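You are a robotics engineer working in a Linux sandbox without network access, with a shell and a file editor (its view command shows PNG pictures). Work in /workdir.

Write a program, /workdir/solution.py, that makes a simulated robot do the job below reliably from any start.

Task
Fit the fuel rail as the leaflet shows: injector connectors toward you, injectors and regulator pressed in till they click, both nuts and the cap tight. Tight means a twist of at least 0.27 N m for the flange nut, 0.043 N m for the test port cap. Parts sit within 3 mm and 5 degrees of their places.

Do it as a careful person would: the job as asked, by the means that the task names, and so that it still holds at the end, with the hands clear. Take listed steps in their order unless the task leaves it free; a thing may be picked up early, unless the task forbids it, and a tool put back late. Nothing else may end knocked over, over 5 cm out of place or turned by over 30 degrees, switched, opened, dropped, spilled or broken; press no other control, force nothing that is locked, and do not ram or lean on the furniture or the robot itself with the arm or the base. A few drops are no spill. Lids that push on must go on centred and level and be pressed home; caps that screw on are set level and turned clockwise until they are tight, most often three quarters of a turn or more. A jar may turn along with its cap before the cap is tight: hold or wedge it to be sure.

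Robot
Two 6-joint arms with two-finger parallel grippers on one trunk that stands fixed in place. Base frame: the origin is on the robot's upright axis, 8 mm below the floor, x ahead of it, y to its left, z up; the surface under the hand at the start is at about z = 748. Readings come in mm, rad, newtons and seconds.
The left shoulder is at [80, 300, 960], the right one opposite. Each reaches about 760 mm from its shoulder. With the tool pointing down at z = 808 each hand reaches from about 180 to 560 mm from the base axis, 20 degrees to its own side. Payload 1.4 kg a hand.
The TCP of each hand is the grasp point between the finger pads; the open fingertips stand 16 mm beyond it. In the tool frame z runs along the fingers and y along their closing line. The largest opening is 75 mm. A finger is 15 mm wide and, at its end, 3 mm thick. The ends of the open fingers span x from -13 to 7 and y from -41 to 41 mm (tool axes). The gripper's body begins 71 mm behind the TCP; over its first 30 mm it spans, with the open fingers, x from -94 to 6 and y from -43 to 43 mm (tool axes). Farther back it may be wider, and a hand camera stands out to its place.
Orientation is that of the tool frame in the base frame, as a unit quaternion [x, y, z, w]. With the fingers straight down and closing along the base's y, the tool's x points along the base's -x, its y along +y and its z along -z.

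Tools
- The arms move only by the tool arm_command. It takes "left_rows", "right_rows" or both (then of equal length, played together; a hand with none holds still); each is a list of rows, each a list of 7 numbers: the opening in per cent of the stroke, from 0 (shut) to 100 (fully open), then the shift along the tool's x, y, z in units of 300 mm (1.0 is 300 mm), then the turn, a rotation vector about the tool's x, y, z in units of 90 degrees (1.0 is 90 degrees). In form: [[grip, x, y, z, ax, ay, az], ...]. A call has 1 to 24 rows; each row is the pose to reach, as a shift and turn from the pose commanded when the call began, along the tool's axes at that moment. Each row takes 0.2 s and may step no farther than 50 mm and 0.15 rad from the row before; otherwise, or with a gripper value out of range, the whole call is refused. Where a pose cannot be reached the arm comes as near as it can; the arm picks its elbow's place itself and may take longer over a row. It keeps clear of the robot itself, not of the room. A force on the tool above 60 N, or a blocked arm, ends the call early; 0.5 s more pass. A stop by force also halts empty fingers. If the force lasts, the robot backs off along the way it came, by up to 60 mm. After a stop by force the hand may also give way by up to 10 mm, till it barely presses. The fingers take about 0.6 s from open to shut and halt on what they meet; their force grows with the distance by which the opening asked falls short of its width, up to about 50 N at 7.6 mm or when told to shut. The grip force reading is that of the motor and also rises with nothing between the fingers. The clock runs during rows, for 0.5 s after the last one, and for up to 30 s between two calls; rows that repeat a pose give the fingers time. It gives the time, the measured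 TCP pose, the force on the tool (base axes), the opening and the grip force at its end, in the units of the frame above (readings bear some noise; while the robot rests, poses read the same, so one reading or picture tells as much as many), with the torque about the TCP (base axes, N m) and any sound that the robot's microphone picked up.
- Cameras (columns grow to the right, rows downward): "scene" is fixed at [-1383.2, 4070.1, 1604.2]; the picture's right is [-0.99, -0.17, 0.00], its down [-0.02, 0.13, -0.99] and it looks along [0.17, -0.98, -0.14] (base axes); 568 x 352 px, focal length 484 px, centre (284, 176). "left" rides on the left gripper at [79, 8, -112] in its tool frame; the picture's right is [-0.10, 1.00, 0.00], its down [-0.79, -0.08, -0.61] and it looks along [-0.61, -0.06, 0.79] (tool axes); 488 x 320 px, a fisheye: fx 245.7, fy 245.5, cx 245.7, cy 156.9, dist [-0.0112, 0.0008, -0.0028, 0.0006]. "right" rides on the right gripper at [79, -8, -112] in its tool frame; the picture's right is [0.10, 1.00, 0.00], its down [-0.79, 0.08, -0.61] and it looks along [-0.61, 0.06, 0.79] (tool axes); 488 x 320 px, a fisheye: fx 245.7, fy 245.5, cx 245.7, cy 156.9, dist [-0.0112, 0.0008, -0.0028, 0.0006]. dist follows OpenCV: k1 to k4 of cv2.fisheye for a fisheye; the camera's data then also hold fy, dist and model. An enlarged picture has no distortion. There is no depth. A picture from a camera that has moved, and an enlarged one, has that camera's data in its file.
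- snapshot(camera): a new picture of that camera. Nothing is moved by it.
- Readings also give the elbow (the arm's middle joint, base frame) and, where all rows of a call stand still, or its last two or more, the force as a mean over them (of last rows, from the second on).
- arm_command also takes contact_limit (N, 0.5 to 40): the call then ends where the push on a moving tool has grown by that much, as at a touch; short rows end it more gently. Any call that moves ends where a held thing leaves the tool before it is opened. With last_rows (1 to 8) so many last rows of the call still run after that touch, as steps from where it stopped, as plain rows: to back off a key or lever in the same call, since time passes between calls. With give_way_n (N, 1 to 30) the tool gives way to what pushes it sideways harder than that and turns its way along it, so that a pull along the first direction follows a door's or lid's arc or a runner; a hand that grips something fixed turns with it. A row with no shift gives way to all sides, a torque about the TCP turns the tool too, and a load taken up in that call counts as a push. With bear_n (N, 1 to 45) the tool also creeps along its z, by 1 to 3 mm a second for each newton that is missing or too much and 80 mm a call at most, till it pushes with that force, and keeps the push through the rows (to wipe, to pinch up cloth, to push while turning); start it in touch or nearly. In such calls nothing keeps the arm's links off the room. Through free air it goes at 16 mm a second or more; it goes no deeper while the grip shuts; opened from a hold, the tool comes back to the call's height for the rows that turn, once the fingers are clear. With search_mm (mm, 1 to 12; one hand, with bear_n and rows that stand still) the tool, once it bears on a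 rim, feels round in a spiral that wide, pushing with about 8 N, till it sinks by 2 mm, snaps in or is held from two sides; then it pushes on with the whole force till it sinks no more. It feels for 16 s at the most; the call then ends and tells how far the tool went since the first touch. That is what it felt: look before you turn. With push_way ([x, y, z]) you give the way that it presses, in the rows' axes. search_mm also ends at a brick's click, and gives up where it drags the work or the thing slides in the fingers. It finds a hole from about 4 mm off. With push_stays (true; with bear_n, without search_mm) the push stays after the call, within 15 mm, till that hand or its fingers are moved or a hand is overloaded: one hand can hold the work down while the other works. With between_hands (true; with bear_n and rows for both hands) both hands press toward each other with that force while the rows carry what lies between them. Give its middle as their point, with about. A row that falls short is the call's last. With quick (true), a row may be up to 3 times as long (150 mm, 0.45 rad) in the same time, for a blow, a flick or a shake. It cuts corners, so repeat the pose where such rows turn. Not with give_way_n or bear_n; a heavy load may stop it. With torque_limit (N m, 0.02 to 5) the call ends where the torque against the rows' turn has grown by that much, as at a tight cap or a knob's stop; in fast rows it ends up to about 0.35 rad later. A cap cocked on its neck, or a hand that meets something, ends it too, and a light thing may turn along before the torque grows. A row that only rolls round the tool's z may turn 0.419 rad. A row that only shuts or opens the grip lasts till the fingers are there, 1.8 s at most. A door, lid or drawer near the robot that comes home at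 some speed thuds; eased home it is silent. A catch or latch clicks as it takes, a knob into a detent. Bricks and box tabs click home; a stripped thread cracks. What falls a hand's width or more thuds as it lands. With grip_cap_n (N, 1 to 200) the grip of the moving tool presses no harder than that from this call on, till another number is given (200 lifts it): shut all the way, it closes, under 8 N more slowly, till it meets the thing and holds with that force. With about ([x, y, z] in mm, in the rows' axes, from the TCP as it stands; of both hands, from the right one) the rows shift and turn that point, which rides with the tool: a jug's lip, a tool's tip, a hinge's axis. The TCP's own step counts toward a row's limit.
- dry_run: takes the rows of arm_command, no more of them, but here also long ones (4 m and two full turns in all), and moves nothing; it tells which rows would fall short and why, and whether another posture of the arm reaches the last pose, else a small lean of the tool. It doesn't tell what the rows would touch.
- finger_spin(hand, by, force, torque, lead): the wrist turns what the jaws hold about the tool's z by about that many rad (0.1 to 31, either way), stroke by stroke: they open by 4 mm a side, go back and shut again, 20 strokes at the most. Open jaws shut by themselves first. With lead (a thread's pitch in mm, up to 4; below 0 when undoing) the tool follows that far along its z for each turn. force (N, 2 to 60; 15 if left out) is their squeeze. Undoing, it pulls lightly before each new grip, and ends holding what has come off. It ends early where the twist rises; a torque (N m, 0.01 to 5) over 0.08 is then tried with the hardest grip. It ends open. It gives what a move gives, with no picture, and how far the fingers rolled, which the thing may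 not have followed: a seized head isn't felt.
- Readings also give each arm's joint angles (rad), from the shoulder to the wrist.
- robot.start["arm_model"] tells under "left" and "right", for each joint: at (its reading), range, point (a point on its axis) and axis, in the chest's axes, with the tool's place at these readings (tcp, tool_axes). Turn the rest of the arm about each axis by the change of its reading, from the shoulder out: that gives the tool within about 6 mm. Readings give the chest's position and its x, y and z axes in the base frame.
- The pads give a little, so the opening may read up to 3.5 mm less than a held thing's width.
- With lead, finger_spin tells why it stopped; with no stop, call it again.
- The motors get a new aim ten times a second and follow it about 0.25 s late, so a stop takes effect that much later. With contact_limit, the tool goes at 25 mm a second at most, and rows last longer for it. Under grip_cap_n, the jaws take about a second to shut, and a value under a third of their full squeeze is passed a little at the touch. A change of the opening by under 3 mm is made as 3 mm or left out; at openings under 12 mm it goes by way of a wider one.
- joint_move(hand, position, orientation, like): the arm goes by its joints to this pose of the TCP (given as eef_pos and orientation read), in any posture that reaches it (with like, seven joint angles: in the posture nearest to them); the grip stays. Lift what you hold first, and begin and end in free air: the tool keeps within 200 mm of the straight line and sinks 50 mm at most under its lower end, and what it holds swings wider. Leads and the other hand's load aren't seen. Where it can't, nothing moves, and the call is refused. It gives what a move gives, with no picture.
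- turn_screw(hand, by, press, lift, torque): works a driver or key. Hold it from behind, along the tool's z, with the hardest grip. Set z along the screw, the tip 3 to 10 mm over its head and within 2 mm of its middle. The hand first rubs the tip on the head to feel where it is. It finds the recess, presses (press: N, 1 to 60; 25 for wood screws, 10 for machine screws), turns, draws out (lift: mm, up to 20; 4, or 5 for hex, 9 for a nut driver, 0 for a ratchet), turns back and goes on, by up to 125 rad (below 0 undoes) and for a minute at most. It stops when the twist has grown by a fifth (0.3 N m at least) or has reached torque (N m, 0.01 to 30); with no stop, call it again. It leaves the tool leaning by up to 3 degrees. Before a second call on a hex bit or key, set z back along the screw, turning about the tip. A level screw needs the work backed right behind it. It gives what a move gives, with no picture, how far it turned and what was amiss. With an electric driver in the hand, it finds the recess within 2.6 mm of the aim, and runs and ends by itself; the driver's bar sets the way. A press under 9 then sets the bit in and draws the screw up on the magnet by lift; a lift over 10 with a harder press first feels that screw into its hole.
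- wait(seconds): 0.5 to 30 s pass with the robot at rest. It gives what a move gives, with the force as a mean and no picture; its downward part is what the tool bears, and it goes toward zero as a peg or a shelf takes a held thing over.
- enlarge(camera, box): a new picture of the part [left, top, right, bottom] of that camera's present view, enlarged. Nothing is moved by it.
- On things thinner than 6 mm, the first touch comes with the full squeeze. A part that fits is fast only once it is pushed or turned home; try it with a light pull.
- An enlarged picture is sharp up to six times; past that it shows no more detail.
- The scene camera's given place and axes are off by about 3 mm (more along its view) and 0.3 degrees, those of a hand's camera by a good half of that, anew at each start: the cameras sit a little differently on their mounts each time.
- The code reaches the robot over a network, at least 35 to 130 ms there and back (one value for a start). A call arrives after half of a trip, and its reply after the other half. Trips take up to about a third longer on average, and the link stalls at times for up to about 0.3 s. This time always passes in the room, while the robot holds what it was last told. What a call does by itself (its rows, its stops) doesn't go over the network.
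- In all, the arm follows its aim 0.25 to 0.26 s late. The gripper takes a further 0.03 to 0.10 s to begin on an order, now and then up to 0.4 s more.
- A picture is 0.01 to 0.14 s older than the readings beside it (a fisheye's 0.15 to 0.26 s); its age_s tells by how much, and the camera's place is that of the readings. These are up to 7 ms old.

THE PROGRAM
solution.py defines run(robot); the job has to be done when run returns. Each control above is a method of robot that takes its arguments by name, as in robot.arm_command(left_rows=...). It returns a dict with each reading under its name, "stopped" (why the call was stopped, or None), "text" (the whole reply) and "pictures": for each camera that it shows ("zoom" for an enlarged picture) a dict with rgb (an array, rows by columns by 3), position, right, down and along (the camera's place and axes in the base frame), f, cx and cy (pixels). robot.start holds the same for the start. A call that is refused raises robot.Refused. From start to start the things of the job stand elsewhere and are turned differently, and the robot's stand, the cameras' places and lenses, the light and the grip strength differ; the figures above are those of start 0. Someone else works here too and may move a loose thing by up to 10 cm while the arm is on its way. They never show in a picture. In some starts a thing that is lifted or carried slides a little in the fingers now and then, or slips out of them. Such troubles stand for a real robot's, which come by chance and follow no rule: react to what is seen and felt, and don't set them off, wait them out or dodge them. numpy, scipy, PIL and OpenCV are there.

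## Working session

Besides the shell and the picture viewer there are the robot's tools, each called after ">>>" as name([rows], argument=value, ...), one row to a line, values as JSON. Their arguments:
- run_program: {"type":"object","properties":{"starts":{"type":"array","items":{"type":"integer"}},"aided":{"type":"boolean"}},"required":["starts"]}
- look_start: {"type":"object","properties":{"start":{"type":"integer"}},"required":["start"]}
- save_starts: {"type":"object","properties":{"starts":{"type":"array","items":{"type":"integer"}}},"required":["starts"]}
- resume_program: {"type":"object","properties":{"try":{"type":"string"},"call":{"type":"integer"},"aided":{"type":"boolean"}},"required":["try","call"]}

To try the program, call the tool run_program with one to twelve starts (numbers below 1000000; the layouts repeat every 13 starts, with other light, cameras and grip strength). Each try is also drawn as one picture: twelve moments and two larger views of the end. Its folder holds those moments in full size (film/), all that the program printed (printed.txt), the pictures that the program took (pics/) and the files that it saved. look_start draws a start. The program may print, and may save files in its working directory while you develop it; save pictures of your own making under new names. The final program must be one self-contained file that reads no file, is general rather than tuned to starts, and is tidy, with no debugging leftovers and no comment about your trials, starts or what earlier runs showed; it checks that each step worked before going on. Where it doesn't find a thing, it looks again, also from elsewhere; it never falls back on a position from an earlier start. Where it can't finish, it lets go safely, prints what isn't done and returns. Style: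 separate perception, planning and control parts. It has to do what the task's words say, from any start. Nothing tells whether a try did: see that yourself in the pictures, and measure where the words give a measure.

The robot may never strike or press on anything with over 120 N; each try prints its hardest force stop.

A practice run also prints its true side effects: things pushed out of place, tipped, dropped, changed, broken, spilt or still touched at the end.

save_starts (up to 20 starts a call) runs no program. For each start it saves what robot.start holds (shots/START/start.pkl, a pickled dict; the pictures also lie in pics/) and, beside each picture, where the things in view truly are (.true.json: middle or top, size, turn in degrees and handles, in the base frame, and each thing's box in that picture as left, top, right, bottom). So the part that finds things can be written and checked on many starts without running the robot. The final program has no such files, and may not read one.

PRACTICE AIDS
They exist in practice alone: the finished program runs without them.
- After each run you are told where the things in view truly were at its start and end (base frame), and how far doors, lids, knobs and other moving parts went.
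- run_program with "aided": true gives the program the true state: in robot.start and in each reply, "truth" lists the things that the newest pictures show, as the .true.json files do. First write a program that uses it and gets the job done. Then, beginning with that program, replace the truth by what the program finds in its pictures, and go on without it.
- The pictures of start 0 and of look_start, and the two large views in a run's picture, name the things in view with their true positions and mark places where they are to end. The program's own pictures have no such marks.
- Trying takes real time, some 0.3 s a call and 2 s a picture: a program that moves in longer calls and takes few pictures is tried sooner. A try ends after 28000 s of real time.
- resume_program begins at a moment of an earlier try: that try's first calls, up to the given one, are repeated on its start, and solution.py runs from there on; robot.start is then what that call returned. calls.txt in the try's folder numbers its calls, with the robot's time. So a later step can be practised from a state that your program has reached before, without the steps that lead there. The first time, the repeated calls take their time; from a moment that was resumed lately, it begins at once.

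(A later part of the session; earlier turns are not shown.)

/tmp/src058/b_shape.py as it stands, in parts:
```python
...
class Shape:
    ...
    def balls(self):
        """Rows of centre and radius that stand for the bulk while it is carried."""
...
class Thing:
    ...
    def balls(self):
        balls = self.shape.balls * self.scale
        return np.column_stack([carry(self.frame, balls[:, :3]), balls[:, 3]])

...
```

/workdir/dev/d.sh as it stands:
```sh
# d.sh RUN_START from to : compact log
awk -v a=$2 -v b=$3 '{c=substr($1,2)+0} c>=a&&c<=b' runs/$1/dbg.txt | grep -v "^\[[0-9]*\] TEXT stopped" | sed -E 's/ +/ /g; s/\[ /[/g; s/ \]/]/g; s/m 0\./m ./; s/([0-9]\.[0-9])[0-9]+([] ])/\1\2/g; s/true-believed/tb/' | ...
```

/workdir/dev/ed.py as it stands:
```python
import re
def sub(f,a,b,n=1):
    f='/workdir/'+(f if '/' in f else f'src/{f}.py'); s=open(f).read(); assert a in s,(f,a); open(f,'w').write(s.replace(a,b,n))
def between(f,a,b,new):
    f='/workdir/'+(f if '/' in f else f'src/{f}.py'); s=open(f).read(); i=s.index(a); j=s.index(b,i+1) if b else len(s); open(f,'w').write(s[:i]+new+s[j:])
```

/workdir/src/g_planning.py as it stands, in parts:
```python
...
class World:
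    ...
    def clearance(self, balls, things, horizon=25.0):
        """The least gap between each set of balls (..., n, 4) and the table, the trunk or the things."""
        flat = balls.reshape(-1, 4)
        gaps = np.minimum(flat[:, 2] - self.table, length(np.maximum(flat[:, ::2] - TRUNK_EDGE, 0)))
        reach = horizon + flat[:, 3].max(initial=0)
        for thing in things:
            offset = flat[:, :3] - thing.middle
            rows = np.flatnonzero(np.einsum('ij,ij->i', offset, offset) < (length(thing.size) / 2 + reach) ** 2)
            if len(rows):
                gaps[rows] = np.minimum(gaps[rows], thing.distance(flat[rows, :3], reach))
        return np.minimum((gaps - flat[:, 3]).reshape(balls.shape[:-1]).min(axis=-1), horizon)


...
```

```bash
cd /workdir; D=13 OMP_NUM_THREADS=1 python3 dev/mem.py 059_start99 160 | sed -E 's/attempt>(recover>rake>attempt>|fetch>bring>deliver>)//'
```

```text
base 76
imported 111
calls 159 83s end 230 ['VmHWM:\t  403628 kB\n']
(241, 394) shove>plan_shove>__init__>evolve>_merits>clearance>distance
(223, 348) plan>plan_hops>__init__>evolve>_merits>clearance>distance
(241, 319) shove>plan_shove>__init__>evolve>_merits>clearance
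(230, 314) plan>plan_hops>__init__>evolve>_merits>clearance
(230, 314) plan>plan_hops>__init__>evolve>_merits>_own_gap>distance
(244, 314) plan>plan_hops>__init__>evolve>_merits>_own_gap>hand_balls
(239, 314) plan>plan_hops>__init__>evolve>_merits>_own_gap>placed
(223, 290) plan>plan_hops>__init__>evolve>_merits>clearance>length
(229, 287) plan>plan_hops>__init__>evolve>_merits>arm_balls
(241, 287) shove>plan_shove>__init__>evolve>_merits>clearance>length
(241, 284) shove>plan_shove>__init__>evolve>_merits>arm_balls
(241, 283) shove>plan_shove>__init__>evolve>_merits>arm_balls>placed
```

```bash
cd /workdir; cat > /tmp/e8.py <<'EOF'
exec(open('/workdir/dev/ed.py').read())
sub('g_planning', '''        flat = balls.reshape(-1, 4)
        gaps = np.minimum(flat''', '''        flat = balls.reshape(-1, 4)
        if len(flat) > 40000:
            halves = np.array_split(flat.reshape((-1,) + balls.shape[-2:]), 2)
            return np.concatenate([self.clearance(half, things, horizon) for half in halves]).reshape(balls.shape[:-2])
        gaps = np.minimum(flat''')
EOF
python3 /tmp/e8.py; D=13 OMP_NUM_THREADS=1 python3 dev/mem.py 059_start99 160 | head -3; bash dev/d.sh 059_start95 159 485 | grep -E "sight|lowered|SETB|at -" | cut -c1-90 | head -40;  bash dev/d.sh 059_start87 110 309 | grep -E "inspect|missing" | sed -E 's/inspect (...)[a-z]* /\1/; s/ (merit|match|shown|left|right)//g; s/([0-9]{2})\.[0-9]*/\1/g' | cut -c1-70 | awk 'NR%2==0||/miss/' | tr '\n' ';'
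```

```text
base 76
imported 111
calls 159 80s end 246 ['VmHWM:\t  295376 kB\n']
[159] SETBACK there is no way to bring the injector to its place
[176] sight [-0.8 0.2 9.1] driver tb [1.2 -0.2 -0.4] yaw -104 tilt 0
[264] sight [0.7 1.1 5.4] driver tb [1.7 -0.0 -0.0] yaw -106 tilt 1
[265] at -3.5 [0.0 2.9 0.3] [0.4 0.0 -0.3] [0.1 -1. 7.1]
[268] sight [-1.6 1.9 3.0] driver tb [1.0 0.6 0.3] yaw -105 tilt 1
[270] at -3.5 [0.9 1.8 -1.4] [0.2 -0.1 0.1] [0.8 -1.2 7.2]
[273] sight [1.0 1.8 3.8] driver tb [0.6 -0.0 0.5] yaw -105 tilt 0
[275] at -3.5 [1.3 3.1 -1.4] [0.3 -0.0 0.1] [-1. -1.8 9.9]
[278] sight [1.9 3.2 3.6] driver tb [0.6 0.1 -0.3] yaw -104 tilt 1
[280] at -3.5 [1.4 3.6 -1.3] [0.5 -0.4 -0.0] [-0.4 -2.2 8.1]
[283] sight [0.4 3.6 3.0] driver tb [0.3 -0.2 0.3] yaw -104 tilt 1
[285] at -3.5 [-1.5 0.1 -1.4] [0.4 0.2 -0.3] [-0.4 -3.2 9.9]
[288] sight [-1.4 1.3 3.4] driver tb [0.4 0.1 -0.0] yaw -105 tilt 1
[290] at -3.5 [3.6 0.7 -1.3] [0.1 -0.2 0.0] [-0.4 0.6 5.5]
[293] sight [4.6 0.8 3.9] driver tb [1.2 -0.7 0.4] yaw -104 tilt 1
[295] at -3.5 [1.1 2.7 -1.5] [0.1 0.0 0.1] [-1. -0.3 7.7]
[296] at -7.0 [1.5 3.7 -2.2] [0.2 -0.2 -0.2] [-2. -1.8 12.3]
[299] sight [0.6 3.2 2.5] driver tb [0.9 -0.9 -0.1] yaw -105 tilt 1
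[301] at -3.5 [-1.7 1.5 -1.2] [0. -0.0 -0.0] [-5.9 0.9 3.2]
[304] sight [-1.2 2.8 3.2] driver tb [0.6 0.0 0.1] yaw -104 tilt 1
[306] at -3.5 [-0.8 -0.1 -2.6] [0.0 -0.1 0.1] [0.4 0. 1.3]
[307] at -7.0 [-1.6 -1.1 -7.8] [0.1 0.0 -0.0] [-2.6 4. -0.9]
[308] lowered [-1.8 -0.7 -0.9] [-2. -0.9 6.]
[329] SETBACK the injector is not between the fingers
[339] SETBACK the injector is not where it was
[362] sight [-1.7 1.0 5.2] driver tb [-1.5 0.0 0.4] yaw -105 tilt 1
[417] sight [3.4 3.1 1.2] driver tb [-0.9 -1.0 -0.1] yaw -106 tilt 1
[419] at -3.5 [-0.6 3.7 -0.4] [0.8 -0.0 0.] [-2.4 1.1 10.5]
[422] sight [-1.0 2.2 3.7] driver tb [-1.7 -0.8 0.3] yaw -105 tilt 1
[424] at -3.5 [0.3 2.6 -0.7] [0.6 -0.0 -0.3] [-0.8 -1.5 9.7]
[427] sight [0.2 3.5 3.9] driver tb [-1.2 -0.3 0.1] yaw -105 tilt 1
[429] at -3.5 [2.2 2.0 -0.8] [0.3 -0.3 -0.3] [0.8 -2.6 10.1]
[432] sight [1.5 1.8 3.7] driver tb [-0.9 -0.7 0.3] yaw -106 tilt 1
[434] at -3.5 [-1.3 3.5 -1.0] [0.6 0.1 -0.5] [-0.8 -0.7 10.6]
[437] sight [-0.5 3.0 2.9] driver tb [-1.2 -0.9 0.0] yaw -106 tilt 1
[439] at -3.5 [-1.6 -0.3 -0.4] [0.1 0.1 -0.1] [1.8 -2.2 9.6]
[442] sight [-1.3 0.7 3.9] driver tb [-0.8 0.0 0.1] yaw -105 tilt 1
[444] at -3.5 [2.3 1.6 -0.8] [0.2 0.0 0.0] [0.9 -1.9 10.]
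[447] sight [2.9 1.6 5.0] driver tb [-0.8 -0.8 -0.] yaw -105 tilt 1
[449] at -3.5 [5.2 4.9 -0.6] [0.5 -0.8 -0.1] [1.2 -2.4 6.8]
[114] inj[363 495 750] 0.8 0.8 1.0 298;[120] inj[289 468 750] 0.8 0.8 1.0 327;[125] inj[602 210 747] 0.8 0.8 1.0 316;[129] reg[568 -183 749] 0.3 0.3 0.9 333;[136] reg[355 288 739] 0.0 0.5 0.0 203;[142] reg[415 -228 752] 0.0 0.4 0.9 335;[144] missing ['regulator'] 28;[184] reg[355 288 739] 0.0 0.4 0.0 185;[190] reg[569 -183 746] 0.0 0.3 0.6 459;[196] reg[367 -13 747] 0.3 0.3 0.7 474;[198] missing ['regulator'] 40;[227] reg[355 288 739] 0.0 0.4 0.0 289;[232] reg[351 95 747] 0.0 0.4 0.0 128;[237] reg[569 -182 755] 0.3 0.3 1.0 921;[244] reg[569 -182 755] 0.3 0.3 1.0 1560;[244] missing ['regulator'] 49;[304] reg[584 -160 749] 0.7 0.7 1.0 417;[308] missing [] 68;
```

```bash
cd /workdir && ls && wc -l src/* && cat dev/build.py
```

```text
dev
pics
runs
shots
solution.py
src
start0
   232 src/a_geometry.py
   217 src/b_shape.py
   311 src/c_things.py
   283 src/d_vision.py
   129 src/e_calibration.py
   290 src/f_search.py
   250 src/g_planning.py
   509 src/h_grasping.py
   252 src/i_control.py
   248 src/j_survey.py
   582 src/k_handling.py
   250 src/l_job.py
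  3553 total
"""build.py [final] [exp=dev/x.py] [state=RUN:CALL,RUN:CALL...]"""
import sys,glob,re,base64,zlib,pickle
a=dict((x.split('=')+[1])[:2] for x in sys.argv[1:])
parts=[open(f).read().strip('\n') for f in sorted(glob.glob('/workdir/src/[a-z]_*.py'))]
s='\n\n\n'.join(parts)+'\n'
if 'final' in a:
    s=''.join(l for l in s.splitlines(True) if not l.rstrip().endswith('#dev'))
else:
    if '\ndef run(' not in s: s+='def run(robot): pass\n'
    s+=open('/workdir/dev/wrap.py').read()
    if 'exp' in a: s+=''.join(open(f).read() for f in a['exp'].split(','))
    for st in a.get('state','').split(',') if 'state' in a else []:
        r,c=st.split(':'); f=glob.glob(f'/workdir/runs/{r}*/state_{c}.pkl')[0]; b=open(f,'rb').read()
        s+=f'\nSTATES.append(({c},{base64.b64encode(zlib.compress(b))!r}))\n'
compile(s,'solution.py','exec'); open('/workdir/solution.py','w').write(s); print(len(s.splitlines()),'lines')
```

```bash
cd /workdir && cat src/j_survey.py
```

```text
# =============================================================================
# The job
# =============================================================================

LANDMARKS = np.array([(0, y, BOSS_TOP + 1) for y in BOSS_Y] + [(STUD_X, y, STUD_TOP + 1) for y in STUD_Y]
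                     + [(x, y, 58.5) for x in (-32, 100) for y in (-170, 0, 170)]
                     + [(-64, y, 7) for y in (-200, 0, 200)])
STOCK = {'seal block': 1, 'parts block': 1, 'stand': 1, 'leaflet': 1, 'rail': 1, 'injector': 4, 'regulator': 1}
# The colour and the radius with which a part shows from afar, and the height of its middle.
BLOBS = {'seal': ('dark', 11.9, 5), 'spacer': ('dark', 11.5, 12), 'nut': ('brass', 9.7, 4), 'cap': ('dark', 7.8, 8),
         'regulator': ('brass', 19.8, 18), 'driver': ('orange', 14.5, 14)}


class Station:
    """The two arms and what they know of the table: moves them about and makes them look."""

    def __init__(self, robot):
        self.arms = {side: Arm(robot, side) for side in ('left', 'right')}
        self.world = World()
        self.calibration = Calibration({side: arm.model for side, arm in self.arms.items()})
        self.album = []

    @staticmethod
    def parking(arm):
        return np.array([0.45 * arm.kinematics.sign, 0.0, 0.0, 1.35, 0, 0])

    def other(self, arm):
        return next(other for other in self.arms.values() if other is not arm)

    def holder(self):
        return next((arm for arm in self.arms.values() if arm.load), None)

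    def bystanders(self, arm, *left_out):
        """All but the left out things and the arm's own load; also the other arm, if it is at work."""
        other = self.other(arm)
        things = self.world.without(*left_out, *(each.load.part for each in (arm, other) if each.load))
        if other.load:
            things += [other.hand, arm_as_thing(other.model, other.q, BODY_BALLS, 25)]
            things += [other.held] * all(other.load.part is not thing for thing in left_out)
        return things

    def router(self, arm, opening=FULL_OPENING):
        balls = hand_balls(opening)
        if arm.load:
            balls = np.vstack([hand_balls(arm.width), arm.load.part.at(arm.load.frame).balls()])
        return Router(self.world, arm.model, self.bystanders(arm), balls)

    def move(self, arm, q, opening=FULL_OPENING):
        route = self.router(arm, arm.asked).route(arm.intended, q, self.router(arm, opening))
        if route is None:
            note('noway', router=self.router(arm, arm.asked), start=arm.intended, goal=q, arriving=self.router(arm, opening))  #dev
            raise Setback(f'the {arm.side} arm finds no way')
        arm.travel(route, None if arm.load else opening)
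        arm.model.local = ORIGIN

    def park(self, arm):
        if travel_length(arm.q, self.parking(arm)) > 20:
            self.move(arm, self.parking(arm))

    def go(self, arm, q, opening=FULL_OPENING):
        """Takes an arm through free air, and an empty hand to the opening; an idle arm first makes way."""
        if not self.other(arm).load:
            self.park(self.other(arm))
        self.move(arm, q, opening)

    def gauge_camera(self, arm):
        views = []
        for opening in (14, 40, FULL_OPENING):
            arm.grip(opening)
            tips = carry(arm.tool, [(x, y * (opening / 2 + 14), z) for x, z in ((6, -35), (-25, 0), (6, 16))
                                    for y in (-1, 1)])
            views.append((arm.look(tips), arm.width))
        match = fit_mount(arm.model, arm.q, views)
        note('mount', views=views, match=match, mount=arm.model.mount, side=arm.side, q=arm.q)  #dev
        return match

    def sight_manifold(self, arm):
        """Takes and returns a wide picture; if the manifold is in it, that goes into the arms' calibration."""
        pictures, known = [arm.look()], self.calibration.count(arm.side)
        self.album.append((arm, arm.q, pictures[0]))
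        if known:
            marks = self.world.manifold.point(LANDMARKS)
            if np.mean(pictures[0].sees(marks) & (length(marks - pictures[0].eye) < 600)) < 0.3:
                return pictures[0]
            pictures.append(arm.look(marks, 15))
        self.calibration.sight(arm.side, arm.q, pictures)
        found = self.calibration.count(arm.side) > known  #dev
        self.world.manifold = self.calibration.manifold
        dbg('sight', arm.side, found, arm.model.errors[:6] / DEG, arm.model.errors[6:12])  #dev
        note('sight', side=arm.side, q=arm.q, pictures=pictures, found=found, sighting=self.calibration.sightings[-1:])  #dev
        return pictures[0]

    def calibrate(self, arm):
        sign = arm.kinematics.sign
        for q in ([-0.6, 0.35, -0.37, 1.4, 0, -0.3], [-0.8, 0.45, -0.5, 1.4, 0, -0.35], [-0.3, 0.25, -0.2, 1.35, 0, -0.2]):
            arm.travel([np.array(q) * [sign, 1, 1, 1, sign, sign]])
            if self.gauge_camera(arm):
                self.sight_manifold(arm)
            if self.calibration.count(arm.side):
                break
        else:
            raise Setback('the manifold is not to be seen')
        self.world.things = [make('unknown', self.world.manifold.frame, 1.0)]
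        cameras = [arm.model.camera(arm.q)]
        for _ in range(12):
            if self.calibration.count(arm.side) >= 8:
                break
            q, _ = plan_view(self.router(arm), arm.q, self.world.manifold.point(LANDMARKS), (270, 340, 420), cameras)
            self.go(arm, q)
            cameras.append(arm.model.camera(arm.q))
            self.sight_manifold(arm)
        self.park(arm)

    def pictures(self):
        for arm, q, picture in self.album:
            picture.repose(arm.model.camera(q))
        return [picture for _, _, picture in self.album]

    def view(self, points, distances, earlier=(), steepness=0.0, arms=None):
        """Takes the best placed arm to where its camera sees the points, and returns that arm."""
        options = []
        for arm in arms or self.arms.values():
            found = plan_view(self.router(arm), arm.intended, points, distances, earlier, steepness, bool(arm.load))
            if found:
                options.append((found[1] + 0.4 * (travel_length(arm.q, self.parking(arm)) > 20), arm, found[0]))
        if not options:
            raise Setback('there is no view of that place')
        _, arm, q = max(options, key=lambda option: option[0])
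        self.go(arm, q)
        return arm

    def table_points(self, step, centre=ORIGIN, radius=np.inf):
        """A grid on what the arms can reach of the table."""
        points = level_grid((215, -700), (820, 700), step, self.world.table)
        reach = np.min([length(points - arm.kinematics.base) for arm in self.arms.values()], axis=0)
        near = (reach < 800) & (length((points - centre)[:, :2]) < radius)
        return self.world.ground(points[near & (self.world.manifold.local(points)[:, 0] < 240)])

    def cover(self, points, pictures, times, look=Arm.look):
        """Adds pictures until each point shows in so many of them, as far as that can be done."""
        things = self.world.solids()
        points = points[np.all([thing.distance(points) > 6 for thing in things], axis=0)]

        def shown(picture):
            return picture.sees(points, things) & (length(points - picture.eye) < 470)

        counts = sum(map(shown, pictures), np.zeros(len(points), int))
        while (counts < times).any():
            left = points[counts < times]
            seed = left[np.argmax((length(left[:, None] - left) < 130).sum(axis=1))]
            patch = (length(points - seed) < 130) & (counts < times)
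            earlier = [picture.camera for picture in pictures if picture.sees(seed[None], things)[0]]
            try:
                arm = self.view(points[patch][::patch.sum() // 20 + 1], (260, 330, 400), earlier, 0.5)
                pictures.append(look(arm))
                gained = shown(pictures[-1])
            except Setback:
                gained = np.zeros(len(points), bool)
            dbg('patch', seed, patch.sum(), len(left), gained[patch].sum())  #dev
            counts += gained + times * patch * (gained[patch].sum() < max(4, 0.2 * patch.sum()))

    def inspect(self, kind, spot):
        """Looks closely from several sides; the part of that kind at the spot, or None."""
        world, pictures, merit = self.world, [], 0.0
        size, least = SHAPES[kind].size.max() * world.scale, 0.58 if kind in ('seal', 'spacer', 'cap') else 0.46
        points = spot + ring_points(0.15 * size, (0, 0.1 * size), 6)
        while len(pictures) < 2 or 0.3 < merit < 0.62 and len(pictures) < 4:
            try:
                arm = self.view(points, (220, 280, 340), [picture.camera for picture in pictures], 1.2)
            except Setback:
                break
            pictures.append(arm.look(points, 0.55 * size + 8))
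            fit, merit = pose_part(kind, spot, pictures, world.scale, world.solids())
            shown = np.mean([picture.sees(fit.thing.balls()[:, :3], world.solids()) for picture in pictures])
            merit *= min(1, shown / 0.3) * world.has_space_for(world.rested(fit.thing))
            dbg('inspect', kind, spot, arm.side, 'merit %.2f match %.2f shown %.2f' % (merit, fit.match, shown), fit.count)  #dev
            note('inspect', kind=kind, spot=spot, pictures=pictures, thing=fit.thing, merit=merit, others=world.solids())  #dev
            spot = fit.thing.middle if merit > 0.6 else spot
        return world.rested(fit.thing) if merit > least else None

    def spots(self, kind, pictures, centre, radius):
        """Where a part of that kind may be, the likeliest first."""
        world = self.world
        if kind == 'injector':
            spots = green_spots(pictures, world.table, world.solids(), 4)
            return spots[length((spots - centre)[:, :2]) < radius]
        colour, size = BLOBS[kind][0], np.array(BLOBS[kind][1:]) * world.scale
        places = self.table_points(size[0] / 4.5, centre, radius) + size[1] * Z
        guesses = []
        for spot in round_spots(pictures, places, size[0], colour, world.solids(), 9):
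            views = best_views(pictures, spot[None], world.solids(), 4)
            guesses += [pose_round(kind, spot, views, world.scale, world.solids())] if views else []
        order = np.argsort([0.02 * rank - merit for rank, (_, merit) in enumerate(guesses)])
        return [guesses[index][0].thing.middle for index in order[:3]]

    def hunt(self, kind, pictures, tried, centre=ORIGIN, radius=np.inf):
        """One more part of that kind that shows in the pictures, or None."""
        for spot in self.spots(kind, pictures, centre, radius):
            if all(length(spot - other) > 15 for other in tried):
                tried.append(spot)
                if thing := self.inspect(kind, spot):
                    return thing
        return None

    def seek(self, kind, near=None):
        """Looks for a lost part round about a place, then all over the table; None if it isn't found."""
        world, pictures, tried = self.world, [], []
        areas = [(near, 50, 2), (near, 140, 2), (near, 140, 4), (ORIGIN, np.inf, 2), (ORIGIN, np.inf, 4)]
        for centre, radius, times in areas[3 * (near is None):]:
            self.cover(self.table_points(25, centre, radius) + 16 * Z, pictures, times)
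            if kind == 'rail':
                part = find_standing(kind, pictures, world.manifold, world.solids())
            else:
                part = pictures and self.hunt(kind, pictures, tried, centre, radius)
            if part:
                return part
        return None

    def survey(self):
        """Finds all that is on the table, with more pictures for as long as something is missing."""
        self.cover(self.table_points(25) + 16 * Z, self.pictures(), 1, self.sight_manifold)
        world, pictures = self.world, self.pictures()
        for times in (0, 2, 3, 5):
            self.cover(self.table_points(25) + 16 * Z, pictures, times)
            for kind in ('seal block', 'parts block', 'rail', 'stand', 'leaflet'):
                if not world.of_kind(kind):
                    others = [world.manifold] + world.of_kind('seal block', 'parts block')
                    thing = find_standing(kind, pictures, world.manifold, others)
                    world.things += [thing, *load_of(thing)] if thing else []
            if world.of_kind('stand') and world.of_kind('leaflet'):
                world.of_kind('unknown')[0].frame = world.manifold.frame @ pose((150, 0, -90))
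            tried = []
            while len(world.of_kind('injector')) < 4 and (thing := self.hunt('injector', pictures, tried)):
                world.things.append(thing)
            for block in world.of_kind('parts block'):
                upright = make('regulator', pose(block.point(REGULATOR_HOLE - SPIGOT * Z)), world.scale)
                views = best_views(pictures, upright.middle[None], world.solids(), 5)
                if not world.of_kind('regulator') and views and settle([upright], views, world.solids())[1] > 0.4:
                    world.things += filter(None, [self.inspect('regulator', upright.middle)])
            if not world.of_kind('regulator'):
                world.things += filter(None, [self.hunt('regulator', pictures, [])])
            missing = [kind for kind, count in STOCK.items() if len(world.of_kind(kind)) < count]
            dbg('missing', missing, len(pictures))  #dev
            if not missing:
                break
        self.album = []
        world.things = world.solids()[1:]
        world.stake_out()
```

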